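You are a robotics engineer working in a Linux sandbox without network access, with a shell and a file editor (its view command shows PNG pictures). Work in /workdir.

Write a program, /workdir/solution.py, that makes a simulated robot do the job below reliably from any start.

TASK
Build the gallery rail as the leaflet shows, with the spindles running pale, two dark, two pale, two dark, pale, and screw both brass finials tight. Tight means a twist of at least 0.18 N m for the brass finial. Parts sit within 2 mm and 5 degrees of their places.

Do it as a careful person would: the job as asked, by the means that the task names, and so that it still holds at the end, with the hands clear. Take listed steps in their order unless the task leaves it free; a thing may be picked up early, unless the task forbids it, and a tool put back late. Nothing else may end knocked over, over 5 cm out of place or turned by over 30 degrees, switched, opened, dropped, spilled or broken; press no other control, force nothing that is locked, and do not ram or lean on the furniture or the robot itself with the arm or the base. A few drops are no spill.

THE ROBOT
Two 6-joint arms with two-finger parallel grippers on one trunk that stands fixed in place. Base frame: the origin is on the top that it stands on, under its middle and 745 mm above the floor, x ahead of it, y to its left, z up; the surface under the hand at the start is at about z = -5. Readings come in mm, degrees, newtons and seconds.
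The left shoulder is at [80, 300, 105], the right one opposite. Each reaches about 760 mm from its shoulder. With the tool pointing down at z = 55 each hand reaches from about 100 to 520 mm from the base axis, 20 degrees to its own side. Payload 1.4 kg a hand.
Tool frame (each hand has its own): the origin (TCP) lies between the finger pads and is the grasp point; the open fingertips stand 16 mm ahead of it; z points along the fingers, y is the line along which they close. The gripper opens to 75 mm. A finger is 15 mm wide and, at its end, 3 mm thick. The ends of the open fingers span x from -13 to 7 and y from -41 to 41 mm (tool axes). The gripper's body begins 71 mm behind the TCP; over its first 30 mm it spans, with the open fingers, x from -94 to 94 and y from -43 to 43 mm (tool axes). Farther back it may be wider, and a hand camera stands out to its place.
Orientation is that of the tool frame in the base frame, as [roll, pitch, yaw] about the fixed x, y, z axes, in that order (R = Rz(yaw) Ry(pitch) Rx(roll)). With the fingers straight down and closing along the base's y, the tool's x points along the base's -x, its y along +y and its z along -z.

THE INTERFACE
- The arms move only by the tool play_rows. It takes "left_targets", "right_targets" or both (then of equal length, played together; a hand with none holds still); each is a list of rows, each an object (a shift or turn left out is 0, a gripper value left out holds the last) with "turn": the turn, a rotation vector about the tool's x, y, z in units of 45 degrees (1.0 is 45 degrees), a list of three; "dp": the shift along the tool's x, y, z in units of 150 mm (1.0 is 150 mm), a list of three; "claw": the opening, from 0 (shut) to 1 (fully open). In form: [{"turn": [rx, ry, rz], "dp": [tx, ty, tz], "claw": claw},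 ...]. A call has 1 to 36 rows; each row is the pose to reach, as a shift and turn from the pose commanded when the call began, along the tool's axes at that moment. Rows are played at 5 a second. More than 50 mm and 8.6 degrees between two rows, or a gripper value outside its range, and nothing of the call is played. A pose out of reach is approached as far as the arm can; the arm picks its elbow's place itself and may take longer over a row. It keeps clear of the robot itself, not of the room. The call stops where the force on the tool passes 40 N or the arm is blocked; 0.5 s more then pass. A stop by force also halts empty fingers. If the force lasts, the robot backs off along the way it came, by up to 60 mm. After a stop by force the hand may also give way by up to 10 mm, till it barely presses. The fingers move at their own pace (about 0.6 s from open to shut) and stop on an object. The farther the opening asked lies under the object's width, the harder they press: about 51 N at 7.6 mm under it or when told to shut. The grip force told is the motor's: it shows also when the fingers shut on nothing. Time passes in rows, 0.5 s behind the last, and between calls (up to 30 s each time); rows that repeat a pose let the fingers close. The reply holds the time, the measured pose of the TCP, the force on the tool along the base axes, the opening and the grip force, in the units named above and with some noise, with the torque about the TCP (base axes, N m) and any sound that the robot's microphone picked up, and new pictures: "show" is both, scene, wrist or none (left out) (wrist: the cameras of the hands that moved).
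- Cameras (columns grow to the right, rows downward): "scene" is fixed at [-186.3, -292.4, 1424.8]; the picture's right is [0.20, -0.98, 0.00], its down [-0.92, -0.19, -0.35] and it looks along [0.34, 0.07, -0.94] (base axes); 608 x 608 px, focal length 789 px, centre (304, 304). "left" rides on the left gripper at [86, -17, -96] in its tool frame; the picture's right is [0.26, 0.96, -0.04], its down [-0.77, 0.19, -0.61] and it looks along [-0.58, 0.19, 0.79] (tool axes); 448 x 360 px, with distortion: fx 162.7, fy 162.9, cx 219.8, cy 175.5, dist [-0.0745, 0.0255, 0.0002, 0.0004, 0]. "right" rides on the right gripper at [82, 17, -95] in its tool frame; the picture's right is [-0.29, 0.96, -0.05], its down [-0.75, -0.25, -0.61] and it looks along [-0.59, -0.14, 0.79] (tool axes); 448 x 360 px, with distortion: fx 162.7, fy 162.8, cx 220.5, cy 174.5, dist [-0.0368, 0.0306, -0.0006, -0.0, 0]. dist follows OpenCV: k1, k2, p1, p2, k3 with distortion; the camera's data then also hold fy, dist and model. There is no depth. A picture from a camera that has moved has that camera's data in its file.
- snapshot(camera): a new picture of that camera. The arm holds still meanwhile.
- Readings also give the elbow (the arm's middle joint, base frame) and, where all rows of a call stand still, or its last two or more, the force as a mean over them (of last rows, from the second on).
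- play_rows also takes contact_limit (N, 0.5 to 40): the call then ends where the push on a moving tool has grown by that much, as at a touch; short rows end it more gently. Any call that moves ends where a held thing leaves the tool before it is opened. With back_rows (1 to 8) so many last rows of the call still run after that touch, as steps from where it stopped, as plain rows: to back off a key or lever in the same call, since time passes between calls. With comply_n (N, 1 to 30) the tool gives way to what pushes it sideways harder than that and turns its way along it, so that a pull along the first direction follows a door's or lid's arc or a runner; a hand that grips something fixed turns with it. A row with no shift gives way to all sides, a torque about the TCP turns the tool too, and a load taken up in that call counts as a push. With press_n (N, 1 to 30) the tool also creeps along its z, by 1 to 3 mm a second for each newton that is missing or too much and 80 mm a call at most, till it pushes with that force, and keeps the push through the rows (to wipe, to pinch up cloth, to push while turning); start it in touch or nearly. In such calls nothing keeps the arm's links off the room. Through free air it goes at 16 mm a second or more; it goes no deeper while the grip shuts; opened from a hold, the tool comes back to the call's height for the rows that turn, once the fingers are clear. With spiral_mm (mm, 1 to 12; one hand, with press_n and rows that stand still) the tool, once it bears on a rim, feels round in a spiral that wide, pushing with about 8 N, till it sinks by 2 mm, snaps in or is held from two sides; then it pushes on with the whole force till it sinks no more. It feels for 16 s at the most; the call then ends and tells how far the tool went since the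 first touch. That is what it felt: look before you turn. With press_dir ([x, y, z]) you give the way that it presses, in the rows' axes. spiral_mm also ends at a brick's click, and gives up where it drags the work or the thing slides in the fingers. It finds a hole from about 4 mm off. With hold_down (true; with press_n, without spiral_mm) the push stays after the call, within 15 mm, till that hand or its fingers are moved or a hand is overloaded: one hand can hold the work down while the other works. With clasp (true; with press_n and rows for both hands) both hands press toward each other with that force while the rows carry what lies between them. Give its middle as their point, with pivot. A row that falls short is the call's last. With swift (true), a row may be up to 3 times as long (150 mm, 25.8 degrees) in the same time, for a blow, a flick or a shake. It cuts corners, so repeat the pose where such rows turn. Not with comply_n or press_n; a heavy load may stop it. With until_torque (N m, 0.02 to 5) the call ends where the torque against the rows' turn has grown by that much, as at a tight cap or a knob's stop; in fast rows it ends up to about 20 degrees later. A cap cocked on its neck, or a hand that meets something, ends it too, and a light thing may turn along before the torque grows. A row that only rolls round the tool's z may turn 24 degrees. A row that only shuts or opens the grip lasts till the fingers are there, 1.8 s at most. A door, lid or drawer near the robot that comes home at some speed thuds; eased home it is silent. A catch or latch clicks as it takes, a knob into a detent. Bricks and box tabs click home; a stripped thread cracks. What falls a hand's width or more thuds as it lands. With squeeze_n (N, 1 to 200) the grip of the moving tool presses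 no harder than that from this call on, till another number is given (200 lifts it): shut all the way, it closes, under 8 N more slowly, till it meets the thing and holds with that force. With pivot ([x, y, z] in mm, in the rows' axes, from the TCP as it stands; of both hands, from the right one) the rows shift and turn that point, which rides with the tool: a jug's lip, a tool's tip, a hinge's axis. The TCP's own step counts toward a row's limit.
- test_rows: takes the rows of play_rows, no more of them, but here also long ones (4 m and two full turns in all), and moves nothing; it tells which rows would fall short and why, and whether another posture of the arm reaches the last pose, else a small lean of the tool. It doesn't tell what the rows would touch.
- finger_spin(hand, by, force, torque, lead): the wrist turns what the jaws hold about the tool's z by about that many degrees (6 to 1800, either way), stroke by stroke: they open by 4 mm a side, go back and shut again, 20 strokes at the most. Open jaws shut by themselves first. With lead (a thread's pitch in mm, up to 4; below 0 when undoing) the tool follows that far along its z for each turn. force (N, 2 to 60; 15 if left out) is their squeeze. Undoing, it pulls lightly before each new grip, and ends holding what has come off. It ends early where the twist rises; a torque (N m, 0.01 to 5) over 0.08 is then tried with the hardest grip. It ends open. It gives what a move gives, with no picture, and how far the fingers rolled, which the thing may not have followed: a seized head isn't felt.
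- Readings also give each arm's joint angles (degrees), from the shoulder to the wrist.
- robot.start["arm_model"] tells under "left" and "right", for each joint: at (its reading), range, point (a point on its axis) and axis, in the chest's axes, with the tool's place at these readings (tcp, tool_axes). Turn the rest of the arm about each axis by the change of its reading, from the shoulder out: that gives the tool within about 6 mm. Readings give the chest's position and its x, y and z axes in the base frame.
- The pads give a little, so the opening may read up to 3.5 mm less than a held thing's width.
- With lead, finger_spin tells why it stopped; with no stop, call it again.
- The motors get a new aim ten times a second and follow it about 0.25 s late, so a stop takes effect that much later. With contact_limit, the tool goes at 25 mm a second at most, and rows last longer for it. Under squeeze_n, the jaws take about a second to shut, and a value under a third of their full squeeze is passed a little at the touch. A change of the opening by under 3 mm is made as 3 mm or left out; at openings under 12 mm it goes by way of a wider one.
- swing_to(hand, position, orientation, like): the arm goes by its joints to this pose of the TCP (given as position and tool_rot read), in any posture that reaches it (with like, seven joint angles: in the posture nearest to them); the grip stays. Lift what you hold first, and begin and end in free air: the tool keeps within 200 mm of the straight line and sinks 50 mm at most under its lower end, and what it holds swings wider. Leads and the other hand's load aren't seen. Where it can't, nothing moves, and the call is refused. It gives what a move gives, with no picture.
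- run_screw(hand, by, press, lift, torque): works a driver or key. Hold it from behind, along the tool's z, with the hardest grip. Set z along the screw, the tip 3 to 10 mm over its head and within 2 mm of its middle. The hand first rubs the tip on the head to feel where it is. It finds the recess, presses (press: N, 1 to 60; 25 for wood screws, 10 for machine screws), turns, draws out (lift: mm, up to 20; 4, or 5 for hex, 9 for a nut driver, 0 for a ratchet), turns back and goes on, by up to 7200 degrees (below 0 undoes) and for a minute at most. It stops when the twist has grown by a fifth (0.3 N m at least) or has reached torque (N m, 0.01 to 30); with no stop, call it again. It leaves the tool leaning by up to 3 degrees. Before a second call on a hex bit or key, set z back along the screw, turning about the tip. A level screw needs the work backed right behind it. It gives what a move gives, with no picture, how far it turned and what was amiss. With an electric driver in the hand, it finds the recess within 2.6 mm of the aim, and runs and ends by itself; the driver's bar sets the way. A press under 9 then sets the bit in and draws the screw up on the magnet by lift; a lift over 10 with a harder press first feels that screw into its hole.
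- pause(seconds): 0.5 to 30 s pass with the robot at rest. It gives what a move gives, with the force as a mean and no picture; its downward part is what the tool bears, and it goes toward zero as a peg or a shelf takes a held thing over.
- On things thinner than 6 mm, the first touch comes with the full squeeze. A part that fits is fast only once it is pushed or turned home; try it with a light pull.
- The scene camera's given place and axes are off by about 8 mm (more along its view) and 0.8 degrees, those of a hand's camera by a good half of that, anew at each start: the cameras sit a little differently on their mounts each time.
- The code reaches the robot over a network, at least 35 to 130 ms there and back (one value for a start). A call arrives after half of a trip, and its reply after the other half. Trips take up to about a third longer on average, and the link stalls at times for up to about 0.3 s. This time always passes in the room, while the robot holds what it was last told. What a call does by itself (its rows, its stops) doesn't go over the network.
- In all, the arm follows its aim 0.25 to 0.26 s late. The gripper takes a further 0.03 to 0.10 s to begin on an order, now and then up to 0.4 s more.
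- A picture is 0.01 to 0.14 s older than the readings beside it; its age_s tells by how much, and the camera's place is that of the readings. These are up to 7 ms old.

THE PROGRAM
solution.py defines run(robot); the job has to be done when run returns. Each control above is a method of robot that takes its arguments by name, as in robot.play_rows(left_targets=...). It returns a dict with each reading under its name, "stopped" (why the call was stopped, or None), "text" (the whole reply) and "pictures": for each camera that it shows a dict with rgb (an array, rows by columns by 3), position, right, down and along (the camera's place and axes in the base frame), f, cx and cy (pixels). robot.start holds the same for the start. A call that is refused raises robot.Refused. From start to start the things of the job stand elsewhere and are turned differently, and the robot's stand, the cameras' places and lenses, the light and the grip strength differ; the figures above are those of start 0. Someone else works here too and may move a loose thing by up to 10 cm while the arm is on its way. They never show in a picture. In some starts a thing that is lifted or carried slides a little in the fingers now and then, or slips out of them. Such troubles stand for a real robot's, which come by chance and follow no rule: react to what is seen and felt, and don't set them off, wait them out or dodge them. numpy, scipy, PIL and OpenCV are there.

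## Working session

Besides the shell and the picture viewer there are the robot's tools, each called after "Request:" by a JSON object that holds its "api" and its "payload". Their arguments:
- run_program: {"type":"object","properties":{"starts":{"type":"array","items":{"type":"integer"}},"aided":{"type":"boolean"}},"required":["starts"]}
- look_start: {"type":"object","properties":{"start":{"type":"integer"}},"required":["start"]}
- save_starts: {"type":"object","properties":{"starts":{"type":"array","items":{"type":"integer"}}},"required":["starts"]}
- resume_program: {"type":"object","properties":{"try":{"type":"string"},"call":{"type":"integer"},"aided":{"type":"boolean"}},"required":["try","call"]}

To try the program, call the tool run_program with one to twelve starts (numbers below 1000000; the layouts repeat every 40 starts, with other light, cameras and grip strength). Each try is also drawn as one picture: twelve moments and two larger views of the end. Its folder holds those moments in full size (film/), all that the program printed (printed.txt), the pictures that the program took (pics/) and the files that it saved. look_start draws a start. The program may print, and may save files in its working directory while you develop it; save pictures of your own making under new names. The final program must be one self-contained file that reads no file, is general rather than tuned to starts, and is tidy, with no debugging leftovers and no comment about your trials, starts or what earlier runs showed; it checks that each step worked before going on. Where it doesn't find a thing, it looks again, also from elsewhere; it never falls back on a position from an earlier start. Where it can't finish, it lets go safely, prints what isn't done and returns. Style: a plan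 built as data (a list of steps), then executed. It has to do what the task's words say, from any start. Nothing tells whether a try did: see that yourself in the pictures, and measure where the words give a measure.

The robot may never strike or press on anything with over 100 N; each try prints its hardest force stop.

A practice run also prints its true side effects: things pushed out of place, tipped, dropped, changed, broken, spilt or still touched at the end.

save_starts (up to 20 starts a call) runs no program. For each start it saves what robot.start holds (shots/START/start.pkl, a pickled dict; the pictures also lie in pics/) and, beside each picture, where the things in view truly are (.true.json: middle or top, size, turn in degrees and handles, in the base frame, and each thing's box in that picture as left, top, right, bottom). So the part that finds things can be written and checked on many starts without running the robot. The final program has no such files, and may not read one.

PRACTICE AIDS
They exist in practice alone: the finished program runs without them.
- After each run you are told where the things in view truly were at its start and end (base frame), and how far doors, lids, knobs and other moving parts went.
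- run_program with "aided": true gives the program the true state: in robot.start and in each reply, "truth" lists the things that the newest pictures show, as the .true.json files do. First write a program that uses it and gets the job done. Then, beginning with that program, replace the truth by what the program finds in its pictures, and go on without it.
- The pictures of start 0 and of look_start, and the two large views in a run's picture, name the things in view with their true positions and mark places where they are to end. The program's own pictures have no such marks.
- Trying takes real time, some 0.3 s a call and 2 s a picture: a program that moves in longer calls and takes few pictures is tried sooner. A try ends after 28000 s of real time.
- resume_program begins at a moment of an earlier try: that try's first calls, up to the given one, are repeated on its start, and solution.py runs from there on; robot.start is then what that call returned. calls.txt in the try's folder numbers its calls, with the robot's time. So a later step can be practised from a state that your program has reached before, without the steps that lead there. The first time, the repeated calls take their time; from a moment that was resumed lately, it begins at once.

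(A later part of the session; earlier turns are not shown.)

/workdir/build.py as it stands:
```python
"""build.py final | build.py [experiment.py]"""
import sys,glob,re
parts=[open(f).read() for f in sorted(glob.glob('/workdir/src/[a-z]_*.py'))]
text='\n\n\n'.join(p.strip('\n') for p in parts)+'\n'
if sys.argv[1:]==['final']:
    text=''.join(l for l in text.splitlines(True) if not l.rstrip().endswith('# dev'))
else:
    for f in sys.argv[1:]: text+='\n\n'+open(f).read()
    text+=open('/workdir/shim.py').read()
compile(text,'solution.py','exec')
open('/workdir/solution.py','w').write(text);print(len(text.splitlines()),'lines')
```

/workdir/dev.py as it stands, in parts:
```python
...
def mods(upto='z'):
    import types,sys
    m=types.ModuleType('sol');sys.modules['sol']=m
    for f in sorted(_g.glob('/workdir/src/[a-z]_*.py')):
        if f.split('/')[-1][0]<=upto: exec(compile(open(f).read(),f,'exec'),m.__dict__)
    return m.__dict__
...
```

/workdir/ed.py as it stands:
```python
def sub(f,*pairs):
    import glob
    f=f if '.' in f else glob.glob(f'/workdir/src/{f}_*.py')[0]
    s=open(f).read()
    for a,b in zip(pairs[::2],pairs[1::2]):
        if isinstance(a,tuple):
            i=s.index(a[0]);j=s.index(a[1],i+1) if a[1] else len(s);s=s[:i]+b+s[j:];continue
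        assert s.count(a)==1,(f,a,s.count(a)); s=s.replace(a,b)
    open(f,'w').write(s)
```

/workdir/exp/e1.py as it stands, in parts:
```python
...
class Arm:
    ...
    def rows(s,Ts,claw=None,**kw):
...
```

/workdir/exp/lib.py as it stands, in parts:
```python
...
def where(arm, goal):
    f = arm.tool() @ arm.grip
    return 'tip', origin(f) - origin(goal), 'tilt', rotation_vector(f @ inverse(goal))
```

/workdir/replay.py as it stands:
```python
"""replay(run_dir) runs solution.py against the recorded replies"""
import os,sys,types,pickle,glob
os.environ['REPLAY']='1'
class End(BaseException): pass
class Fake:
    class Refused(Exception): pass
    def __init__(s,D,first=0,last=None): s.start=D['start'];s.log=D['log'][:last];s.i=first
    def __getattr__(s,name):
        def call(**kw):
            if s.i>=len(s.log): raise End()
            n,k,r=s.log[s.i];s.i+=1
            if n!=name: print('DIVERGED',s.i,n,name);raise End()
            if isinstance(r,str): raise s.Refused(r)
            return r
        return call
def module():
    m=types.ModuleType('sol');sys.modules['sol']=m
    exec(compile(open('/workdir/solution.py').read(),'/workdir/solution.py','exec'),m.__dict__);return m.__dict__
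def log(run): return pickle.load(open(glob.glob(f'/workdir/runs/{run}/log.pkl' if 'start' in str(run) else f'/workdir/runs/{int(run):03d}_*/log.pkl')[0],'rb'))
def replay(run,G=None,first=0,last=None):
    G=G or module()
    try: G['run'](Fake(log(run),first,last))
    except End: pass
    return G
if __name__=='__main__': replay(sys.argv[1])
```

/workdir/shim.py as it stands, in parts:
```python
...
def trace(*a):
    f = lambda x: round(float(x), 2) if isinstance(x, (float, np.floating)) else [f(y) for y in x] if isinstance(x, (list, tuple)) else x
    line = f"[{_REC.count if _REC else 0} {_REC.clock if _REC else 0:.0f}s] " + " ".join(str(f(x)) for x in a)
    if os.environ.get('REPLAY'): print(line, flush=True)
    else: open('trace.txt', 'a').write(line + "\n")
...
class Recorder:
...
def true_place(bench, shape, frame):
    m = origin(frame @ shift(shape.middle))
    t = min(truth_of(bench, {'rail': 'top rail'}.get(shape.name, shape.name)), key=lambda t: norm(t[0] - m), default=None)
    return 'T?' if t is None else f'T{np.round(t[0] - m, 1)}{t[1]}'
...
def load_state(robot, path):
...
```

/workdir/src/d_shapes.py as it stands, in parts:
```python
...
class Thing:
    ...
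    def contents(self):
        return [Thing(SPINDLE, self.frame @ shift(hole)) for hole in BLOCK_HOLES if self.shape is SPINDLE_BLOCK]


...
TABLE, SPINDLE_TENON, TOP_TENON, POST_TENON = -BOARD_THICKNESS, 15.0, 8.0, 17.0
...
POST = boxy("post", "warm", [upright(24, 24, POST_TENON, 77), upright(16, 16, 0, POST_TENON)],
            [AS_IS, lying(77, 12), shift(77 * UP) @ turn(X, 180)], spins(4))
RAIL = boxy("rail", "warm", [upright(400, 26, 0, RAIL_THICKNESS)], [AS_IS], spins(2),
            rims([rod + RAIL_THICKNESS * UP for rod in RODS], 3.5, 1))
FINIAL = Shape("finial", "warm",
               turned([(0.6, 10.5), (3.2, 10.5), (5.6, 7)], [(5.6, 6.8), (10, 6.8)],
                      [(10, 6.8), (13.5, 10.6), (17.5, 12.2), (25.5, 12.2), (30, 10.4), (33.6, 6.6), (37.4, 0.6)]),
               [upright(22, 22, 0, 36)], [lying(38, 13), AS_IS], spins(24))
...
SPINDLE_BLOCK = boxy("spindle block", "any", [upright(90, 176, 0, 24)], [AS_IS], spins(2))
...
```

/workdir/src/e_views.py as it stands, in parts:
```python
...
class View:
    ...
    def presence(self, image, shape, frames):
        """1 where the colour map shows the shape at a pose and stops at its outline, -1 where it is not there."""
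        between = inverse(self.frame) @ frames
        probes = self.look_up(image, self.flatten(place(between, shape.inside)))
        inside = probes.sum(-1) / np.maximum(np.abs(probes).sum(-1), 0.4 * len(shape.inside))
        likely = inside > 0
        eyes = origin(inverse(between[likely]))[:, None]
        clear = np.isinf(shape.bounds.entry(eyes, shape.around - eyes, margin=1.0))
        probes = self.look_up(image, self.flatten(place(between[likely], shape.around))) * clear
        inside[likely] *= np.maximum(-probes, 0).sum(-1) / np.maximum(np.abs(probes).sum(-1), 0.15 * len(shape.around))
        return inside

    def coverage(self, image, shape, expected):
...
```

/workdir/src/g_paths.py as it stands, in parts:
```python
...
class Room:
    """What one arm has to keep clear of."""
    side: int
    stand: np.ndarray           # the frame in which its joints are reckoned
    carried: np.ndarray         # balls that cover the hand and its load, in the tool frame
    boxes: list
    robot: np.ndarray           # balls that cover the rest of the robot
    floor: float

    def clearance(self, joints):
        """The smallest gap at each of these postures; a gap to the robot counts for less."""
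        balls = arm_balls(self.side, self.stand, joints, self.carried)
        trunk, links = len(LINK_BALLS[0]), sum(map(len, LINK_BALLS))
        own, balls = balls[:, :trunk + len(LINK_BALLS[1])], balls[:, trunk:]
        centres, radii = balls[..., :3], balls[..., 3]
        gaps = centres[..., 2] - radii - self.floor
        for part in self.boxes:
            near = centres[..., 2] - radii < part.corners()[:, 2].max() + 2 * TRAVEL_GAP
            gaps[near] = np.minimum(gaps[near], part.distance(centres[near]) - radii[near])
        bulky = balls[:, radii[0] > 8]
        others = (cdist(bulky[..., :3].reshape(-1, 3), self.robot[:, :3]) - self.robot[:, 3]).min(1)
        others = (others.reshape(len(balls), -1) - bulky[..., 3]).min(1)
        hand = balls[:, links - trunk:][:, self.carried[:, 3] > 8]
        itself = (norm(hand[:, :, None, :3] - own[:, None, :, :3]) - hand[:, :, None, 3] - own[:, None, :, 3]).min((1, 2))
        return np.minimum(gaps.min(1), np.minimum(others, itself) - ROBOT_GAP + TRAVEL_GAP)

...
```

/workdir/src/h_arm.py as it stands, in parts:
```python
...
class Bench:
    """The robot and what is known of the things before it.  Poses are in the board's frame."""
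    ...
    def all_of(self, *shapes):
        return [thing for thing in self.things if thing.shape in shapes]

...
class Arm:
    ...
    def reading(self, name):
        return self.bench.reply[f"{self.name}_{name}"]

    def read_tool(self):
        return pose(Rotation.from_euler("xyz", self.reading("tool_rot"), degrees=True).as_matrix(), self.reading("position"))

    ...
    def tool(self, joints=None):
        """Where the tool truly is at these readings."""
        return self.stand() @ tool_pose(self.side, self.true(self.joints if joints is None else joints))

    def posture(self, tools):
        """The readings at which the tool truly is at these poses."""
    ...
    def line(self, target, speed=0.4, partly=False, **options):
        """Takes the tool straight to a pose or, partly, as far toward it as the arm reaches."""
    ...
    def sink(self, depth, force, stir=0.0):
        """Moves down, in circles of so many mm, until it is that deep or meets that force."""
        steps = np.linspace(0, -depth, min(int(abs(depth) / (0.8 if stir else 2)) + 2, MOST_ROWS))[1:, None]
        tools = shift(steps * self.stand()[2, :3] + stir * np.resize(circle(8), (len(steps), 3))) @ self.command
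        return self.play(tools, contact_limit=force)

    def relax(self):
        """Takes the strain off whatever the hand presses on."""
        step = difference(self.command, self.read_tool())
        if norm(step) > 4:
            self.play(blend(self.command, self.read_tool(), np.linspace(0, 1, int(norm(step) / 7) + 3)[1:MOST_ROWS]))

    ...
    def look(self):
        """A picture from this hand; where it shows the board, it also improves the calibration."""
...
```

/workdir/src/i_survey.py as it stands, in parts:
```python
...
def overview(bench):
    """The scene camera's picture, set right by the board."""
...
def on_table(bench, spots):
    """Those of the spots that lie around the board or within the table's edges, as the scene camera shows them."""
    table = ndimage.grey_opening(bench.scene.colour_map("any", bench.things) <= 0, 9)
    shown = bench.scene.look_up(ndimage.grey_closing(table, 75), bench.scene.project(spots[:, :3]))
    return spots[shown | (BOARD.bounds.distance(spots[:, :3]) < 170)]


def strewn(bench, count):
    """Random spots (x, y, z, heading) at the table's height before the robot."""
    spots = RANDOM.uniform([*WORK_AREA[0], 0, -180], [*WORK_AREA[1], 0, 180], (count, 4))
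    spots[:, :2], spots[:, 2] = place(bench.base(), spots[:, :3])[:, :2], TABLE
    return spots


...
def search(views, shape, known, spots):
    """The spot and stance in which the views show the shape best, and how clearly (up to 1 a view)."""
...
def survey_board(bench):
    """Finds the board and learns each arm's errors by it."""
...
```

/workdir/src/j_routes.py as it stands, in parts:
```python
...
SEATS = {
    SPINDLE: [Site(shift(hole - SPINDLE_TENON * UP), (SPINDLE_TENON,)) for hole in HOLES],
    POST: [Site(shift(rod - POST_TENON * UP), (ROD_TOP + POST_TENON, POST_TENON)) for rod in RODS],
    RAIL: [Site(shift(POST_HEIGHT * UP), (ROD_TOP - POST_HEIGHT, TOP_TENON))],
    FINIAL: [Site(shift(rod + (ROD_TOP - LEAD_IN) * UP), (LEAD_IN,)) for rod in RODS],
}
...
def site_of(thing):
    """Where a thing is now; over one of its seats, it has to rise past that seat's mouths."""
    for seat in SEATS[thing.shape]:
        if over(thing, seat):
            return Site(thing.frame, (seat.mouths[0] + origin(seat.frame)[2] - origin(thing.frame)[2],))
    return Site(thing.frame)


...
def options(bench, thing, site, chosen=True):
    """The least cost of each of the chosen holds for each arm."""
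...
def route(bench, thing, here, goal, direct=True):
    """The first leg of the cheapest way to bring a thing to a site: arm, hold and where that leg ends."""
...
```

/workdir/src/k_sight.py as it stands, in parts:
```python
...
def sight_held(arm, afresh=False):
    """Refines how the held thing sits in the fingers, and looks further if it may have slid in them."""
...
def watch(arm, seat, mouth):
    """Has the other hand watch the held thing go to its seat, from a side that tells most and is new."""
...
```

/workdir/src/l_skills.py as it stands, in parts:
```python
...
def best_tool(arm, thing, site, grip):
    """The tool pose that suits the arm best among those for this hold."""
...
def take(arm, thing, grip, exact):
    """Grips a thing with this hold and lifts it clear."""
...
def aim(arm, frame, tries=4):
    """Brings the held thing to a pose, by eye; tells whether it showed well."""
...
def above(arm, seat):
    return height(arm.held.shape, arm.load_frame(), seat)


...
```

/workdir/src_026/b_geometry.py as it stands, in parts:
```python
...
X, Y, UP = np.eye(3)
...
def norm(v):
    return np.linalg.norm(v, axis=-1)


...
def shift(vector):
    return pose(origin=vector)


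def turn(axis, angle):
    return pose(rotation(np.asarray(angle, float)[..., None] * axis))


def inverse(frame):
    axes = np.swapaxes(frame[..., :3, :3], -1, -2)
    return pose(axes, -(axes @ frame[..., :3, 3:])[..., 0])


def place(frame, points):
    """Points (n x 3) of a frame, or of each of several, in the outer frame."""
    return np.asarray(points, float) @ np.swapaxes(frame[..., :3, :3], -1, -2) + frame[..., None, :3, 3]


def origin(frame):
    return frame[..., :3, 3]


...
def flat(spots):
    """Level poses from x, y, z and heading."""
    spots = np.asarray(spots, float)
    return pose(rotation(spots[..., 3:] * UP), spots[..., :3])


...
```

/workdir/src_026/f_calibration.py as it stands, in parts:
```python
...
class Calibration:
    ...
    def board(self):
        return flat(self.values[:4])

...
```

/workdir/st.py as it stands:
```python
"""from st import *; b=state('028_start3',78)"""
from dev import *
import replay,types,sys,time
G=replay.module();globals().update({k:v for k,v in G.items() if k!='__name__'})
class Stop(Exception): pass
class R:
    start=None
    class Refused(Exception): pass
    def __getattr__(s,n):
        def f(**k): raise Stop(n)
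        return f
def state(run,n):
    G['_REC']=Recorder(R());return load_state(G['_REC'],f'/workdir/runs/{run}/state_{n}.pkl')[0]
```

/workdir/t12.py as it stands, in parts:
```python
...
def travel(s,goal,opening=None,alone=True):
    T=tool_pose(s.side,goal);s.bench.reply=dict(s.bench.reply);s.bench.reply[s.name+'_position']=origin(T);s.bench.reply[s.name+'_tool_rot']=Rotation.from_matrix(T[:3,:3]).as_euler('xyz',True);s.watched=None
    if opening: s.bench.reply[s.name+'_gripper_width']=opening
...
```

```bash
cd /workdir && python - <<'E'
from ed import sub
sub('g',"gaps = centres[..., 2] - radii - self.floor\n","gaps = centres[..., 2] - radii - np.where(np.arange(radii.shape[1]) < 2, TABLE, self.floor)\n")
sub('g',"    floor: float\n","    floor: float                # how low it may come beyond its own foot\n")
sub('e','''"""1 where the colour map shows the shape at a pose and stops at its outline, -1 where it is not there."""''',
 '''"""1 where the colour map shows the shape at a pose and stops at its outline, -1 where not; less from afar."""''',
 '''0.15 * len(shape.around))
        return inside
''','''0.15 * len(shape.around))
        return inside * np.minimum(np.median(shape.size) * self.focal / norm(origin(between)) / 12, 1) ** 2
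''')
E
python build.py; cat > t14.py <<'E'
from dev import *
import replay,sys
G=replay.module();globals().update({k:v for k,v in G.items() if k!='__name__'})
D=replay.log(sys.argv[1]);R=Recorder(replay.Fake(D));G['_REC']=R
b=Bench(R);survey_board(b)
for kinds, count in (([RAIL], 1), ([SPINDLE_BLOCK], 1), ([POST, FINIAL], 6)):
    for k in range(count):
        spots=on_table(b,strewn(b,100000))
        clarity, spot, stance, shape = max((search(b.views, shape, b.things, spots)[0] + (shape,) for shape in kinds),key=lambda each: each[0])
        t=Thing(shape,flat(spot)@stance);b.things+=[t]+t.contents()
        print(shape.name,round(clarity,2),place(b.calibration.board(),[spot[:3]])[0],[true_place(b,s,t.frame) for s in kinds])
E
python t14.py 028_start7 | grep -v board
```

```text
2263 lines
[17 21s] sketch leaflet 2.55 [ 515.7  -208.06   -3.72]
[18 31s] left fell short [  40.7   -48.75   76.36  -30.42   82.73 -194.43]
DIVERGED 19 snapshot play_rowsTraceback (most recent call last):
  File "/workdir/t14.py", line 5, in <module>
    b=Bench(R);survey_board(b)
               ~~~~~~~~~~~~^^^
  File "/workdir/solution.py", line 1401, in survey_board
    views += calibrate(bench, arm)
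             ~~~~~~~~~^^^^^^^^^^^^
  File "/workdir/solution.py", line 1286, in calibrate
    arm.travel(postures[(novelty - effort(arm.joints, postures) / 40).argmax()])
    ~~~~~~~~~~^^^^^^^^^^^^^^^^^^^^^^^^^^^^^^^^^^^^^^^^^^^^^^^^^^^^^^^^^^^^^^^^^^
  File "/workdir/solution.py", line 1088, in travel
    stopped = self.follow(path + np.linspace(self.joints - path[0], goal - path[-1], len(path)), opening=opening)
  File "/workdir/solution.py", line 1047, in follow
    if stopped := self.play(tools[first:first + MOST_ROWS], opening, **options):
                  ~~~~~~~~~^^^^^^^^^^^^^^^^^^^^^^^^^^^^^^^^^^^^^^^^^^^^^^^^^^^^
  File "/workdir/solution.py", line 1024, in play
    reply = self.bench.call("play_rows", **{f"{self.name}_targets": rows}, **options)
  File "/workdir/solution.py", line 908, in call
    self.reply = getattr(self.robot, control)(**arguments)
                 ~~~~~~~~~~~~~~~~~~~~~~~~~~~~^^^^^^^^^^^^^
  File "/workdir/solution.py", line 2204, in call
    try: r = getattr(s.robot, name)(**kw)
             ~~~~~~~~~~~~~~~~~~~~~~^^^^^^
  File "/workdir/replay.py", line 12, in call
    if n!=name: print('DIVERGED',s.i,n,name);raise End()
                                             ^^^^^^^^^^^
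replay.End
```

```bash
cd /workdir && cat >> st.py <<'E'
def views_at(b,run,first,last,D=None):
    """Views of the snapshots among those calls, as the present program would make them."""
    D=D or replay.log(run);out=[];n=0;keep=b.robot
    for name,k,r in D['log']:
        if isinstance(r,str): continue
        n+=1
        if name=='snapshot' and first<=n<=last:
            b.robot=types.SimpleNamespace(snapshot=lambda **k:r);G['_REC'].count=n;G['_REC'].truth=r.get('truth') or G['_REC'].truth
            if k['camera']=='scene': out.append(overview(b))
            else:
                a=b.arms[k['camera']=='right'];a.trim=np.zeros(6);out.append(a.look())
        elif name!='snapshot': b.reply=r
        if n>=last: break
    b.robot=keep
    return out
E
cat > t14.py <<'E'
from st import *
b=state(sys.argv[1],42);V=views_at(b,sys.argv[1],0,42)
T=[(t['name'],np.array(t['centre'])) for t in replay.log(sys.argv[1])['start']['truth']]
for kinds, count in (([RAIL], 1), ([SPINDLE_BLOCK], 1), ([POST, FINIAL], 6)):
    for k in range(count):
        spots=on_table(b,strewn(b,100000))
        clarity, spot, stance, shape = max((search(V, shape, b.things, spots)[0] + (shape,) for shape in kinds),key=lambda each: each[0])
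        t=Thing(shape,flat(spot)@stance);b.things+=[t]+t.contents();p=place(b.calibration.board(),[spot[:3]])[0]
        print(shape.name,round(clarity,2),p,min((round(norm((c-p)[:2])),n) for n,c in T))
E
python t14.py 028_start7 | grep -v "t board"; python t14.py 028_start3 | grep -v "t board"
```

```text
rail 12.82 [ 463.08 -126.43   -2.73] (10, 'top rail')
spindle block 9.14 [418.95 230.38  -2.73] (8, 'spindle block')
finial 11.38 [ 206.54 -244.63   -2.73] (10, 'brass finial')
post 7.16 [ 219.45 -378.59   -2.73] (12, 'gallery post')
post 5.68 [ 448.79 -485.75   -2.73] (11, 'gallery post')
finial 4.3 [  96.05 -465.5    -2.73] (13, 'brass finial')
finial 2.15 [ -93.88 -871.18   -2.73] (454, 'brass finial')
post 2.09 [ 247.2  -862.1    -2.73] (420, 'brass finial')
rail 11.88 [ 534.8  -173.94    1.08] (12, 'top rail')
spindle block 9.56 [198.62   0.25   1.08] (14, 'spindle block')
finial 10.08 [ 323.19 -297.87    1.08] (9, 'brass finial')
finial 6.01 [ 326.33 -531.17    1.08] (9, 'brass finial')
post 3.5 [ 462.47 -614.73    1.08] (8, 'gallery post')
post 3.38 [ 581.11 -647.25    1.08] (6, 'gallery post')
finial 1.91 [-65.8  475.17   1.08] (519, 'walnut spindle')
finial 1.78 [ 749.16 -896.55    1.08] (295, 'gallery post')
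```

```bash
cd /workdir && ls runs | tail -12; cat > mkfits.py <<'E'
"""mkfits.py runs...: keeps the seated fits of those runs in seated.pkl"""
import replay,sys,pickle,numpy as np
out=[]
for run in sys.argv[1:]:
    for f in replay.log(run)['fits']:
        if abs(f['prior'][3,3]-1/.49)<1e-6 and f['shape'] in('POST','FINIAL','RAIL'): out.append(dict(f,run=run))
pickle.dump(out,open('seated.pkl','wb'));print(len(out))
E
python mkfits.py 028_start21 028_start14 028_start7; for r in 21 14 7; do ./tr 028_start$r 0 3000 'seated\? (post|finial|rail)|TROUBLE|hunted' 140; done
```

```text
023_start9
024_start9
025_start9
026_start0
026_start14
026_start21
026_start9
027_start9
028_start14
028_start21
028_start3
028_start7
25
104 seated? post 98 0.81 0.01 [0.9 0.4 -0.3 -0.5 0.7 0.0] T[5.2 1.1 -0.9]0
149 seated? post 98 0.84 0.4 [-0.6 -0.1 -0.72 0.0 0.0 0.4] T[5. -6.8 -1.]0
377 seated? rail 140 0.68 -2.72 [0.7 -0.3 -0.2 0.8 0.6 -3.6] T[5.5 -2.8 -0.4]0
414 seated? finial 60 0.65 1.33 [1.5 -0.9 -0.0 0.1 0.5 1.3] T[5.3 1. -2.4]0
441 seated? finial 100 0.9 0.02 [0.3 0.03 -0.1 0.2 -0.2 0.0] T[5.3 -7. -2.4]0
115 seated? post 77 0.8 0.03 [0.04 0.4 0.0 -0.0 0.3 0.0] T[7.4 11.5 0.1]0
154 seated? post 82 0.79 2.65 [0.0 0.0 -0.5 -0.1 -0.0 2.6] T[6.7 1.5 0.]0
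428 seated? rail 221 0.88 0.38 [-1.2 -0.0 -0. -0.4 -0.3 0.3] T[6.8 5.8 -0.]0
465 seated? finial 30 0.49 -1.03 [0.1 0.0 0.0 0.1 -0.0 -1.0] T[7.6 11.4 -2.1]0
465 STATE TROUBLE the finial does not show where it was put
470 seated? finial 76 0.85 -0.23 [1.1 -0.6 -0.1 0.4 0.5 -0.2] T[7.6 11.4 -2.1]0
470 hunted finial [0.2 -0.45 0.95] T[7.6 11.4 -2.1]0
480 STATE TROUBLE the finial slipped out of the fingers
488 hunted finial [0.88 -1.87 -24.0] T[1.9 6.8 -0.1]90
537 seated? finial 76 0.8 3.04 [-1.5 2.98 0.0 0.0 -0.0 3.0] T[6.9 1.2 -2.1]0
98 STATE TROUBLE a finial is still missing
139 STATE TROUBLE a finial is still missing
191 seated? post 88 0.72 5.41 [0.3 0.1 -1.1 0.5 -0.1 5.4] T[-1.9 10.4 -2.8]0
191 STATE TROUBLE the post does not show where it was put
196 seated? post 40 0.38 0.07 [-0.2 0.8 -0.7 -0.4 0.1 0.0] T[-1.9 10.4 -2.7]0
237 STATE TROUBLE the post is nowhere to be seen
242 seated? post 89 0.66 7.19 [0.1 0.2 0.7 -0.7 0.0 7.1] T[-1.9 10.5 -2.8]0
242 hunted post [-0.19 0.65 1.7] T[-1.3 10.5 -10.]0
271 seated? post 78 0.73 -0.02 [-0.7 0.4 1.1 -0.5 -0.1 -0.0] T[-1.7 9.5 -2.6]0
271 STATE TROUBLE no arm can bring the post to its place
341 seated? post 97 0.76 0.09 [-0.4 0.3 -0.0 -0.1 -0.5 0.0] T[-1.3 11.9 -2.7]0
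583 hunted spindle [0. 0. 0.] T[-1.7 10.9 -2.4]0
623 seated? rail 210 0.82 0.18 [-0.0 0.0 -0.0 -0.4 0.4 0.0] T[-0.7 10.8 -1.8]0
652 seated? finial 7 0.09 -7.35 [0.1 0.5 -0.0 0.5 -0.1 -7.3] T[-121.1 11.8 -119.]90
652 STATE TROUBLE the finial does not show where it was put
657 seated? finial 1 0.01 7.43 [-0.2 -0.1 -0.0 -0.2 0.3 7.4] T[-121.1 11.7 -119.]90
661 hunted finial [-118.84 1.14 -117.7] T[-2.5 8. -3.]90
693 seated? finial 90 0.92 0.49 [0.1 0.1 0.3 0.0 0.0 0.4] T[-1. 9.6 -5.]0
727 seated? finial 5 0.08 -13.35 [-0.0 0.0 0. 0.0 0.1 -13.3] T[1.2 168.4 -114.]180
727 STATE TROUBLE the finial does not show where it was put
732 seated? finial 0 0.0 1.0 [0. 0. 0. 0. 0. 1.] T[1.2 168.4 -114.]180
736 hunted finial [4.51 149.22 -108.9] T[-1.7 11.1 -4.]180
741 STATE TROUBLE the finial does not show where it was
749 hunted finial [0.71 -1.53 -1.5] T[-0.8 10.3 -4.]180
833 seated? finial 0 0.0 1.0 [0. 0. 0. 0. 0. 1.] T[-69.1 -93.2 -118.1]87
833 STATE TROUBLE the finial does not show where it was put
838 seated? finial 1 0.01 -1.64 [-0.0 0.0 -0. 0.0 0.0 -1.6] T[-68.3 -91.1 -119.1]90
842 hunted finial [-61.18 -100.13 -118.4] T[-3. 9.3 -3.1]90
895 seated? finial 80 0.82 0.16 [0.6 0.6 -0.0 0.1 0.2 0.1] T[-1.4 10.9 -5.1]0
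```

```bash
cd /workdir && NOT="t board|   \?|steadied" ./tr 028_start7 623 895 . 170 | head -130
```

```text
623 seated? rail 210 0.82 0.18 [-0.0 0.0 -0.0 -0.4 0.4 0.0] T[-0.7 10.8 -1.8]0
623 STATE lay the top rail on
623 route finial 2.67 left 5 direct
626 sight finial 32 0.78 [0.02 -0.0 2.0 -1.2 -0.6 -0.6]
628 sight finial 68 0.82 [-0.15 -0.1 1.8 -1.9 0.9 -0.5]
632 gripped 25.4 [-0.2 -0.3 -0.32 -2.6 0.25 -0.9] T[-1.5 8.4 -0.6]90
636 watch 83 [173.28 18.52 55.4] [-7.3 -29.5 152.4]
638 afresh 43 0.8 -> 43 0.81 [-1.44 -3.4 -2.7 0.5 0.5 -1.3]
638 in hand [1, 1] 43 0.81 [0. 0. 0. 0. 0. 0.] T[-2.5 8.6 -2.7]3
641 in hand [1, 1] 45 0.85 [-0.22 0.3 -1.0 1.1 -0.2 -0.9] T[-2.5 8.5 -4.5]5
641 aim [0.14 -0.13 1.5] [0.1 -1.4 0.6]
644 in hand [1, 1] 50 0.91 [-0.07 0.8 -0.6 1.3 -0.4 -1.4] T[-1.6 9. -4.7]6
644 PECK 0 -3.31 [-0.9, 0.4, 1.8]
647 in hand [1, 1] 48 0.89 [0.08 0.8 -0.8 1.6 -0.3 -1.6] T[-2.4 8.8 -4.7]7
647 PRESS 12 1.76 [-2.1, -2.0, 5.1]
649 REPLY heard: thud
652 seated? finial 7 0.09 -7.35 [0.1 0.5 -0.0 0.5 -0.1 -7.3] T[-121.1 11.8 -119.]90
652 STATE TROUBLE the finial does not show where it was put
657 seated? finial 1 0.01 7.43 [-0.2 -0.1 -0.0 -0.2 0.3 7.4] T[-121.1 11.7 -119.]90
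657 candidate finial 2.0 [326.45 165.19 -1.9]
661 found finial [325.74 167.54 11.0] 0.0 T[-2.5 8. -3.]90
661 hunted finial [-118.84 1.14 -117.7] T[-2.5 8. -3.]90
661 route finial 4.05 right 6 direct
664 sight finial 25 0.83 [-0.01 -0.0 1.2 -1.6 1.3 1.]
666 sight finial 41 0.84 [0.03 -0.2 0.5 2.9 -0.7 0.4]
670 gripped 24.8 [-0.11 0.05 0.2 1.7 0.5 2.7] T[-3.1 6.9 -4.5]90
674 watch 99 [-175.57 11.24 57.4] [11.7 -37.1 144.6]
676 afresh 36 0.64 -> 61 0.95 [2.0 2.8 1.9 -2.8 0.7 4.8]
676 in hand [1, 1] 61 0.95 [0. 0. 0. 0. 0. 0.] T[-2.3 8.7 -5.3]1
679 in hand [1, 1] 59 0.92 [0. 0.06 0.2 0.0 0.0 -0.5] T[-1.6 9. -5.]3
679 aim [0.75 -1.43 1.0] [0.1 0.4 -0.0]
682 in hand [1, 1] 60 0.95 [-0.08 0.1 0.3 -0.1 -0.0 -0.3] T[-1.3 9.1 -4.6]3
682 aim [0.3 -0.49 0.56] [0.1 0.3 0.0]
685 in hand [1, 1] 51 0.86 [-0.06 0.6 -0.1 0.2 0.1 -0.8] T[-2.6 9.1 -5.5]0
685 PECK 0 -4.55 [-2.3, 0.7, 3.1]
688 in hand [1, 1] 50 0.85 [0.02 0.0 0.6 0.3 0.4 -1.2] T[-1.8 8.7 -5.1]0
688 PRESS 12 0.15 [-2.1, -1.5, 3.7]
693 seated? finial 90 0.92 0.49 [0.1 0.1 0.3 0.0 0.0 0.4] T[-1. 9.6 -5.]0
693 STATE put the left finial on its rod
693 route finial 6.02 right 1 direct
696 sight finial 53 0.98 [-0.04 -0.0 -0.2 -1.1 -0.2 0.4]
698 sight finial 110 0.96 [-0.01 -0. -0.0 0.4 -0.2 0.4]
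701 gripped 25.0 [-0.43 -0.02 0.0 1.0 0.8 -0.1] T[-2.1 11.1 -2.9]90
705 watch 42 [-234.75 -1.8 80.99] [-73.6 -104.0 -5.3]
707 afresh 42 0.7 -> 46 0.78 [1.31 -3.9 -2.6 -2.0 0.9 3.1]
707 in hand [0, 0] 46 0.78 [0. 0. 0. 0. 0. 0.] T[-3.7 8.6 -4.3]1
710 in hand [0, 0] 43 0.75 [-0.01 -0.4 2.1 1.2 -0.1 -0.7] T[-3.4 9.5 -4.2]5
710 aim [0.05 -1.57 -0.7] [0.7 0.8 -1.1]
713 in hand [0, 0] 42 0.71 [0.13 -0.0 0.6 1.2 -0.2 0.1] T[-3.8 9.1 -4.1]5
713 aim [2.01 -0.59 -1.8] [-1.0 -1.1 0.4]
716 afresh 40 0.68 -> 40 0.65 [0.8 -0.8 -2.6 4. 0.6 -0.7]
716 in hand [0, 0] 40 0.68 [0.07 0.5 0.5 1.1 -0.4 -0.1] T[-3.6 8.7 -3.9]5
716 aim [0.44 -0.49 -2.1] [-1.3 -0.0 0.2]
719 afresh 36 0.64 -> 38 0.67 [0.0 0.9 2.1 0.8 -0.4 -1.0]
719 in hand [0, 0] 36 0.64 [-0.05 0.2 1.8 0.6 -0.6 -0.4] T[-3.5 9.1 -4.]5
719 PECK 0 -4.03 [-1.0, 0.4, 3.1]
722 in hand [0, 0] 49 0.86 [-0.11 -0.5 3.0 1.2 -0.1 -0.3] T[-2.6 9.5 -1.9]5
722 PRESS 12 -1.01 [-1.4, 0.1, 5.4]
727 seated? finial 5 0.08 -13.35 [-0.0 0.0 0. 0.0 0.1 -13.3] T[1.2 168.4 -114.]180
727 STATE TROUBLE the finial does not show where it was put
732 seated? finial 0 0.0 1.0 [0. 0. 0. 0. 0. 1.] T[1.2 168.4 -114.]180
732 candidate finial 2.0 [429.52 -328.69 -1.9]
736 found finial [418.77 -329.32 17.0] 1.0 T[-1.7 11.1 -4.]180
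736 hunted finial [4.51 149.22 -108.9] T[-1.7 11.1 -4.]180
736 route finial 1.33 right 2 direct
738 sight finial 30 0.67 [0.09 0.1 -2.4 0.5 -2.7 1.5]
740 sight finial 61 0.62 [-0.1 0.21 2.7 0.7 1.0 1.7]
741 STATE TROUBLE the finial does not show where it was
745 candidate finial 2.0 [421.66 -330.24 -1.9]
749 found finial [419.71 -328.57 17.0] 1.0 T[-0.8 10.3 -4.]180
749 hunted finial [0.71 -1.53 -1.5] T[-0.8 10.3 -4.]180
749 route finial 3.31 right 4 direct
751 sight finial 45 0.98 [-0.16 0.1 -0.3 0.7 0.7 0.5]
753 sight finial 85 0.92 [-0.24 0.0 -4.6 -0.1 -0.0 1.4]
756 gripped 24.7 [0.26 0.13 0.3 -0.4 -0.3 0.9] T[-1.8 10.5 -6.1]180
760 watch 259 [-283.44 -22.31 103.0] [-31.7 31.9 142.4]
762 afresh 32 0.84 -> 32 0.84 [0.2 2.4 0.0 0.7 0.3 -0.8]
762 in hand [0, 1] 32 0.84 [0. 0. 0. 0. 0. 0.] T[-0.5 10.5 -7.1]179
765 in hand [0, 1] 31 0.84 [0.1 -0. -0.11 0.9 -0.7 -1.1] T[0.8 10.9 -9.2]177
765 aim [-1.31 0.06 2.0] [-0.1 0.3 0.2]
768 in hand [0, 1] 31 0.84 [-0.07 0.0 -0.1 -1.2 0.0 -1.5] T[-1.8 11.4 -8.5]177
768 aim [1.27 -0.33 0.4] [0.0 0.3 -0.1]
771 in hand [0, 1] 30 0.81 [-0.19 -0.0 -0.3 -1.7 0.4 -1.7] T[-2.1 11.2 -8.6]177
771 aim [1.64 -0.12 0.4] [0.1 0.2 -0.1]
774 in hand [0, 1] 32 0.86 [-0.21 -0.1 -0.5 0.6 -0.5 -1.2] T[0.9 11. -8.4]177
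774 aim [-2.19 -0.2 -0.7] [-0.32 -0.2 0.1]
777 in hand [0, 1] 32 0.86 [0.04 0.0 -0.0 0.1 0.2 -1.0] T[-0.3 10.3 -7.9]177
777 PECK 0 -0.27 [-0.4, 1.8, 0.0]
780 afresh 32 0.86 -> 33 0.87 [-0.0 -0.5 0.5 0.5 0.1 -0.9]
780 in hand [0, 1] 33 0.87 [0. 0. 0. 0. 0. 0.] T[0.7 10.7 -7.8]177
783 in hand [0, 1] 30 0.81 [-0.32 -0.0 -0.5 0.1 -0.9 -0.2] T[-0. 11. -8.8]177
783 aim [0.86 0.09 -0.3] [-0.3 -0.7 0.4]
786 in hand [0, 1] 31 0.84 [-0.05 -0.0 -0.1 1.2 -1.2 -0.3] T[0.5 10.6 -9.]177
786 aim [0.17 0.41 -0.1] [-0.6 -0.3 -0.2]
789 in hand [0, 1] 35 0.95 [0.19 -0.1 0.0 0.7 -0.9 -0.4] T[1.1 10.8 -8.5]178
789 PECK 1 0.35 [-0.4, 0.7, 1.1]
791 watch 258 [-204.41 162.37 88.6] [-34.1 32.0 138.4]
793 afresh 29 0.72 -> 31 0.74 [0.0 3.5 0.5 -3.6 0.6 3.9]
793 in hand [0, 0] 31 0.74 [0. 0. 0. 0. 0. 0.] T[-2.1 11.1 -3.2]177
796 in hand [0, 0] 30 0.73 [0.06 0. 0.0 -1.5 -1.5 0.9] T[-1.8 12.1 -2.3]174
796 aim [1.39 -2.19 -2.8] [-0.5 0.3 0.1]
799 in hand [0, 0] 31 0.78 [-0.16 -0. -0.3 -1.6 -1.2 0.7] T[-2.8 12.7 -2.7]174
799 aim [-0.83 -1.22 -2.4] [-0.4 0.2 0.4]
802 afresh 29 0.66 -> 32 0.78 [-0.9 -5.1 0.5 8.1 -1.4 -4.1]
802 in hand [0, 0] 29 0.66 [0.08 -0.2 -0.3 4.3 -2.3 -2.4] T[2.9 11.2 -7.7]174
802 aim [-4.52 1.53 3.6] [-0.6 -0.2 0.3]
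805 in hand [0, 0] 34 0.79 [0.2 -0.88 0.4 0.1 -0.5 -3.3] T[-2.9 12. -6.5]174
805 aim [5.51 0.1 -0.57] [-1.0 -0.5 -0.7]
808 afresh 29 0.66 -> 34 0.85 [-0.9 -5.1 -0.0 6.0 -1.3 -3.9]
808 in hand [0, 0] 34 0.85 [0. 0. 0. 0. 0. 0.] T[2.1 9.6 -8.9]174
808 PECK 2 0.81 [-0.1, -0.2, 1.3]
811 afresh 30 0.71 -> 29 0.69 [0.3 1.6 -0.2 -1.6 -0.9 1.1]
811 in hand [0, 0] 29 0.69 [0. 0. 0. 0. 0. 0.] T[0. 11.4 -8.]178
814 afresh 27 0.64 -> 27 0.64 [-0.4 0.3 -0.9 -0.4 0.5 -0.2]
814 in hand [0, 0] 27 0.64 [-0.17 0.1 -0.7 -0.3 0.6 -0.2] T[1.2 11.2 -8.2]178
814 aim [0.98 2.21 0.0] [0.0 0.4 0.6]
817 in hand [0, 0] 32 0.78 [-0.21 0.0 0.2 -0.1 2.2 -0.8] T[-0.4 9.3 -8.5]177
817 aim [0.92 1.76 0.3] [-0.4 0.1 -0.6]
820 in hand [0, 0] 30 0.71 [-0.27 0.0 -0.3 -1.0 1.2 -1.2] T[-0.8 10.9 -8.9]177
820 aim [0.52 -0.87 -0.2] [-0.1 -0.0 0.1]
823 in hand [0, 0] 32 0.78 [-0.11 -0.0 0.1 -0.0 2.1 -1.1] T[-0.2 9.3 -9.2]177
823 aim [-0.04 0.59 0.0] [-0.4 -0.0 -0.2]
826 in hand [0, 0] 33 0.8 [-0.06 0.71 -0.0 -0.6 2.2 2.4] T[0. 9.6 -4.7]178
826 PECK 3 -3.46 [0.4, -0.1, 0.5]
829 in hand [0, 0] 33 0.77 [-0.09 0.5 0.2 -0.4 2.1 1.6] T[-0.1 9.8 -5.6]179
829 PRESS 12 2.5 [-0.9, 0.7, 0.9]
833 seated? finial 0 0.0 1.0 [0. 0. 0. 0. 0. 1.] T[-69.1 -93.2 -118.1]87
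833 STATE TROUBLE the finial does not show where it was put
838 seated? finial 1 0.01 -1.64 [-0.0 0.0 -0. 0.0 0.0 -1.6] T[-68.3 -91.1 -119.1]90
838 candidate finial 1.0 [167.08 -225.58 -1.8]
```

```bash
cd /workdir && cat > tl.py <<'E'
"""tl.py run first last name: true place of that thing in the true board frame, with calls"""
from dev import *
import replay,sys
globals().update({k:v for k,v in mods().items() if k!='__name__'})
def timeline(D,a,b,name,near=None):
    B=[t for t in D['start']['truth'] if 'board' in t['name'] or 'base' in t['name']][0]
    n=0
    for nm,k,r in D['log']:
        if isinstance(r,str): continue
        n+=1
        if not a<=n<=b: continue
        if nm=='play_rows':
            h='left' if 'left_targets' in k else 'right';rows=k[h+'_targets']
            print(n,h[0],len(rows),np.round(np.array(rows[-1]['dp'])*150,1),np.round(np.array(rows[-1]['turn'])*45,1),rows[-1].get('claw') and round(rows[-1]['claw']*75),{q:v for q,v in k.items() if 'targets' not in q},r[h+'_position'],r[h+'_gripper_width'],(r['stopped'] or '')[:14])
        elif r.get('truth') and k['camera']==h:
            for t in r['truth']:
                if name in t['name'] and norm(np.array(t['centre'])-r[h+'_position'])<150: print(n,'     ',t['centre'],t['tilt'],t['yaw'])
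if __name__=='__main__':
    D=replay.log(sys.argv[1])
    for r in sys.argv[3:]:
        a,b=map(int,r.split('-'));timeline(D,a,b,sys.argv[2]);print()
E
python tl.py 028_start7 finial 639-652 683-693 717-727 885-895; python - <<'E'
import replay
D=replay.log('028_start7')
for t in D['log'][-3][2].get('truth') or D['start']['truth']:
    if 'spindle' not in t['name']: print({k:v for k,v in t.items() if k!='box'})
E
```

```text
{'name': 'gallery post', 'centre': [275.0, -307.0, 45.0], 'size': [24.0, 24.0, 77.0], 'yaw': 173.0, 'tilt': 0, 'foot_top_z': [7.0, 84.0]}
{'name': 'gallery post', 'centre': [317.0, 51.0, 45.0], 'size': [24.0, 24.0, 77.0], 'yaw': -97.0, 'tilt': 0, 'foot_top_z': [7.0, 84.0]}
{'name': 'top rail', 'centre': [295.0, -129.0, 92.0], 'size': [400.0, 26.0, 16.0], 'yaw': -97.0, 'tilt': 0, 'foot_top_z': [84.0, 100.0]}
{'name': 'brass finial', 'centre': [274.0, -307.0, 117.0], 'size': [26.0, 26.0, 34.0], 'yaw': 157.0, 'tilt': 0, 'foot_top_z': [100.0, 134.0]}
{'name': 'brass finial', 'centre': [317.0, 50.0, 117.0], 'size': [26.0, 26.0, 34.0], 'yaw': -140.0, 'tilt': 0, 'foot_top_z': [100.0, 134.0]}
{'name': 'post block', 'centre': [374.0, -439.0, 8.0], 'size': [110.0, 60.0, 24.0], 'yaw': -101.0, 'tilt': 0, 'foot_top_z': [-4.0, 20.0]}
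{'name': 'gallery rail leaflet', 'centre': [622.0, -212.0, 128.0], 'size': [420.0, 193.0, 265.0], 'yaw': -95.0, 'tilt': 0, 'foot_top_z': [-4.0, 261.0]}Traceback (most recent call last):
  File "/workdir/tl.py", line 21, in <module>
    a,b=map(int,r.split('-'));timeline(D,a,b,sys.argv[2]);print()
                              ~~~~~~~~^^^^^^^^^^^^^^^^^^^
  File "/workdir/tl.py", line 6, in timeline
    B=[t for t in D['start']['truth'] if 'board' in t['name'] or 'base' in t['name']][0]
      ~~~~~~~~~~~~~~~~~~~~~~~~~~~~~~~~~~~~~~~~~~~~~~~~~~~~~~~~~~~~~~~~~~~~~~~~~~~~~~~^^^
IndexError: list index out of range
```

```bash
cd /workdir && sed -i '/^    B=\[t for/d' tl.py && python tl.py 028_start7 finial 639-652 683-693 717-727 885-895
```

```text
639 l 3 [-12.6  -1.5  12.7] [1.2 3.7 3. ] None {} [302.8, 45.2, 142.8] 25.4 Traceback (most recent call last):
  File "/workdir/tl.py", line 20, in <module>
    a,b=map(int,r.split('-'));timeline(D,a,b,sys.argv[2]);print()
                              ~~~~~~~~^^^^^^^^^^^^^^^^^^^
  File "/workdir/tl.py", line 16, in timeline
    if name in t['name'] and norm(np.array(t['centre'])-r[h+'_position'])<150: print(n,'     ',t['centre'],t['tilt'],t['yaw'])
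                                                        ~^^^^^^^^^^^^^^^
KeyError: 'left_position'
```

```bash
cd /workdir && sed -i "s/-r\[h+'_position'\])<150/-r['pictures'][h]['position'])<250/" tl.py && python tl.py 028_start7 finial 639-652 683-693 717-727 885-895
```

```text
639 l 3 [-12.6  -1.5  12.7] [1.2 3.7 3. ] None {} [302.8, 45.2, 142.8] 25.4 
640       [316.0, 52.0, 134.0] 5 -156.0
642 l 9 [-13.5  -0.2  11.3] [0. 0. 0.] None {'contact_limit': 9} [303.7, 45.1, 132.2] 25.4 
643       [317.0, 51.0, 124.0] 6 -156.0
645 l 7 [-10.2  -0.1   8.5] [0. 0. 0.] None {'contact_limit': 12} [305.7, 45.1, 131.4] 25.4 
646       [319.0, 51.0, 124.0] 7 -157.0
648 l 4 [ 16.8   1.3 -10.4] [-0.9  2.7 -0.8] None {} [306.1, 45.6, 132.4] 25.4 
649 l 3 [0. 0. 0.] [0. 0. 0.] 38 {} [306.3, 44.3, 132.8] 38.3 
650 l 4 [ -0.8   1.2 -50.1] [-0.2 -0.1  0.1] None {} [270.7, 29.8, 165.7] 38.3 

683 r 9 [-13.8   0.9   9.1] [0. 0. 0.] None {'contact_limit': 9} [302.7, 55.9, 144.5] 24.8 
684       [317.0, 51.0, 122.0] 0 -153.0
686 r 7 [-10.    0.7   6.6] [0. 0. 0.] None {'contact_limit': 12} [302.5, 55.9, 143.7] 24.8 
687       [317.0, 50.0, 122.0] 0 -154.0
689 r 4 [14.9 -0.5 -9.9] [0.9 2.  1.2] None {} [302.7, 55.6, 145.1] 24.8 
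690 r 3 [0. 0. 0.] [0. 0. 0.] 38 {} [302.5, 56.2, 144.8] 37.8 
691 r 4 [ -0.4  -1.5 -50.1] [ 0.4 -0.  -0. ] None {} [262.1, 60.4, 173.4] 37.8 
692       [317.0, 50.0, 122.0] 0 -154.0

717 r 7 [11.9 -1.9  6.9] [0. 0. 0.] None {'contact_limit': 9} [267.0, -294.6, 140.1] 24.8 
718       [275.0, -304.0, 124.0] 5 142.0
720 r 7 [10.8 -1.7  6.3] [0. 0. 0.] None {'contact_limit': 12} [272.0, -295.2, 138.4] 24.8 
721       [281.0, -305.0, 124.0] 5 141.0
723 r 4 [-15.5   7.2  -2. ] [-1.  -2.3  2.2] None {} [273.5, -295.1, 140.4] 24.8 
724 r 3 [0. 0. 0.] [0. 0. 0.] 38 {} [274.9, -295.0, 141.4] 38.0 
725 r 4 [  1.9   3.2 -50.6] [-0.8  0.7  0.4] None {} [238.1, -267.4, 160.7] 38.0 
Traceback (most recent call last):
  File "/workdir/tl.py", line 20, in <module>
    a,b=map(int,r.split('-'));timeline(D,a,b,sys.argv[2]);print()
                              ~~~~~~~~^^^^^^^^^^^^^^^^^^^
  File "/workdir/tl.py", line 14, in timeline
    elif r.get('truth') and k['camera']==h:
                                         ^
UnboundLocalError: cannot access local variable 'h' where it is not associated with a value
```

```bash
cd /workdir && ./tr 028_start21 40 80 STATE; ./tr 028_start21 377 445 'route|gripped|afresh|PECK|PRESS'; cat > exp/cap.py <<'E'
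def tru(arm):
    arm.look()
    t = min((t for t in _REC.truth if 'finial' in t['name']), key=lambda t: norm(np.array(t['centre']) - origin(arm.read_tool())))
    return t['centre'], t['tilt'], t['yaw']
def run(robot):
    bench, _ = load_state(robot, '/workdir/runs/028_start21/state_377.pkl')
    finial = bench.all_of(FINIAL)[0]; site = SEATS[FINIAL][0]
    finial = min(bench.all_of(FINIAL), key=lambda f: (options(bench, f, site_of(f)) + options(bench, f, site)).min())
    arm, grip, _ = route(bench, finial, options(bench, finial, site_of(finial)), site)
    take(arm, finial, grip, True)
    seat = best_tool(arm, finial, site, inverse(arm.grip)) @ arm.grip
    arm.travel(arm.posture(shift(site.rise * UP) @ seat @ inverse(arm.grip)))
    watch(arm, seat, 5); sight_held(arm)
    trace('posts', [t['centre'] for t in _REC.truth if t['name'] == 'gallery post'])
    for off, tilt, cw in [(0,0,0),(0,0,20),(1.5,0,0),(2.5,0,0),(3.5,0,0),(-1.5,0,0),(-2.5,0,0),(-3.5,0,0),(0,3,0),(0,5,0),(0,7,0),(0,-3,0),(0,-5,0),(0,-7,0),(0,10,0),(0,7,30),(0,0,60)]:
        s = shift(off * X) @ seat; s = shift(origin(s)) @ turn(X, tilt) @ shift(-origin(s)) @ s
        aim(arm, shift(10 * UP) @ s, 3); a = tru(arm)
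        arm.sink(above(arm, seat) + 6, 9); b = tru(arm); z0 = origin(arm.read_tool())[2]
        about = lambda ang: shift(origin(seat)) @ turn(UP, ang) @ shift(-origin(seat)) @ arm.tool()
        if cw:
            arm.line(shift(-4 * UP) @ about(-cw), 0.5, partly=True); trace('   turned', tru(arm))
        arm.relax()
        st = arm.sink(-20, 10); c = tru(arm); rise = origin(arm.read_tool())[2] - z0
        trace('TRIAL', off, tilt, cw, 'hover', a, 'pressed', b, 'pulled', c, rise, st and st[:20], arm.reading('contact_force'))
        if c[0][2] < b[0][2] + 5:
            for k in range(3):
                arm.relax(); arm.line(shift(12 * UP) @ about(cw / 2 + 15), 0.5, partly=True); d = tru(arm); trace('   undone', d, arm.opening)
                if d[0][2] > b[0][2] + 4: break
            else: return
E
python build.py exp/cap.py
```

```text
43 STATE find the board
68 STATE find the parts
72 STATE tell the pale spindles from the dark ones
72 STATE lay the finials within reach
377 route finial 3.65 right 0 direct
385 gripped 24.9 [-0.09 -0.21 -0.2 -0.2 -0.3 -0.2] T[4.2 -4.9 1.5]90
391 afresh 39 0.61 -> 37 0.57 [0.2 -2.4 -1.1 3.5 1.6 -3.5]
394 afresh 22 0.36 -> 31 0.53 [-0.2 0.6 -0.1 2.8 2. -3.5]
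397 afresh 31 0.5 -> 34 0.58 [-0.57 -1.8 1.1 -4.3 -1.5 1.3]
400 afresh 34 0.6 -> 37 0.63 [0.58 -2.2 2.2 -2.5 -2.2 1.4]
403 afresh 36 0.62 -> 33 0.58 [0.4 -2.7 1.3 -2.7 -2.3 1.4]
406 afresh 32 0.68 -> 36 0.86 [0.0 12.8 1.9 -0.0 -0.6 0.7]
406 PECK 0 -5.17 [0.2, 2.0, -0.1]
409 PRESS 12 -1.4 [-2.9, -3.9, 5.3]
414 route finial 5.62 left 6 direct
421 gripped 24.9 [-0.1 -0.15 0.11 -1.6 -0.1 -5.0] T[4.4 -10.1 -0.1]90
427 afresh 69 0.97 -> 68 0.97 [-0.8 -1.5 0.9 -0.4 -0.3 1.2]
433 PECK 0 -5.7 [-1.4, -0.9, 1.4]
436 PRESS 12 -0.9 [-2.5, 0.3, 3.2]
2294 lines
```

Request:
{"api": "resume_program", "payload": {"try": "028_start21", "call": 377, "aided": true}}

```text
start 21: the program ran to its end; ended at 621 s after 55 calls; force stops 0; side effects: gallery finial is still touched; gallery top rail is still touched; picture: runs/029_start21/film.png
truly, at the start (base frame, mm): ash spindle middle [516.0, 380.0, 46.0], turned 106.0 degrees; walnut spindle middle [483.0, 342.0, 46.0], turned 35.0 degrees; walnut spindle middle [416.0, 399.0, 46.0], turned 175.0 degrees; ash spindle middle [450.0, 370.0, 46.0], turned 76.0 degrees; ash spindle middle [549.0, 352.0, 46.0], turned 82.0 degrees; walnut spindle middle [482.0, 409.0, 46.0], turned -68.0 degrees; walnut spindle middle [517.0, 313.0, 46.0], turned 54.0 degrees; ash spindle middle [449.0, 437.0, 46.0], turned 147.0 degrees; gallery post middle [141.0, 3.0, 34.0], turned 160.0 degrees; gallery post middle [175.0, -195.0, 34.0], turned 52.0 degrees; top rail middle [435.0, -19.0, 4.0], turned -92.0 degrees; brass finial middle [144.0, -228.0, 9.0], turned -122.0 degrees; brass finial middle [162.0, -87.0, 9.0], turned -26.0 degrees; post block middle [368.0, -303.0, 8.0], turned 32.0 degrees; spindle block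 middle [483.0, 375.0, 8.0], turned -130.0 degrees; gallery rail leaflet middle [589.0, 0.0, 128.0], turned -95.0 degrees
truly, at the end (base frame, mm): ash spindle middle [280.0, 34.0, 50.0], turned -16.0 degrees; walnut spindle middle [298.0, 112.0, 50.0], turned -42.0 degrees; walnut spindle middle [263.0, -44.0, 50.0], turned 49.0 degrees; ash spindle middle [289.0, 73.0, 50.0], turned -7.0 degrees; ash spindle middle [254.0, -83.0, 50.0], turned -24.0 degrees; walnut spindle middle [271.0, -5.0, 50.0], turned -156.0 degrees; walnut spindle middle [307.0, 151.0, 50.0], turned -10.0 degrees; ash spindle middle [316.0, 190.0, 50.0], turned 8.0 degrees; gallery post middle [325.0, 229.0, 45.0], turned -102.0 degrees; gallery post middle [245.0, -122.0, 45.0], turned -14.0 degrees; top rail middle [285.0, 53.0, 92.0], turned -103.0 degrees; brass finial middle [144.0, -228.0, 9.0], turned -122.0 degrees; brass finial middle [252.0, 231.0, 114.0], turned -79.0 degrees; spindle block middle [482.0, 375.0, 8.0], turned -131.0 degrees; gallery rail leaflet middle [589.0, 0.0, 128.0], turned -95.0 degrees
```

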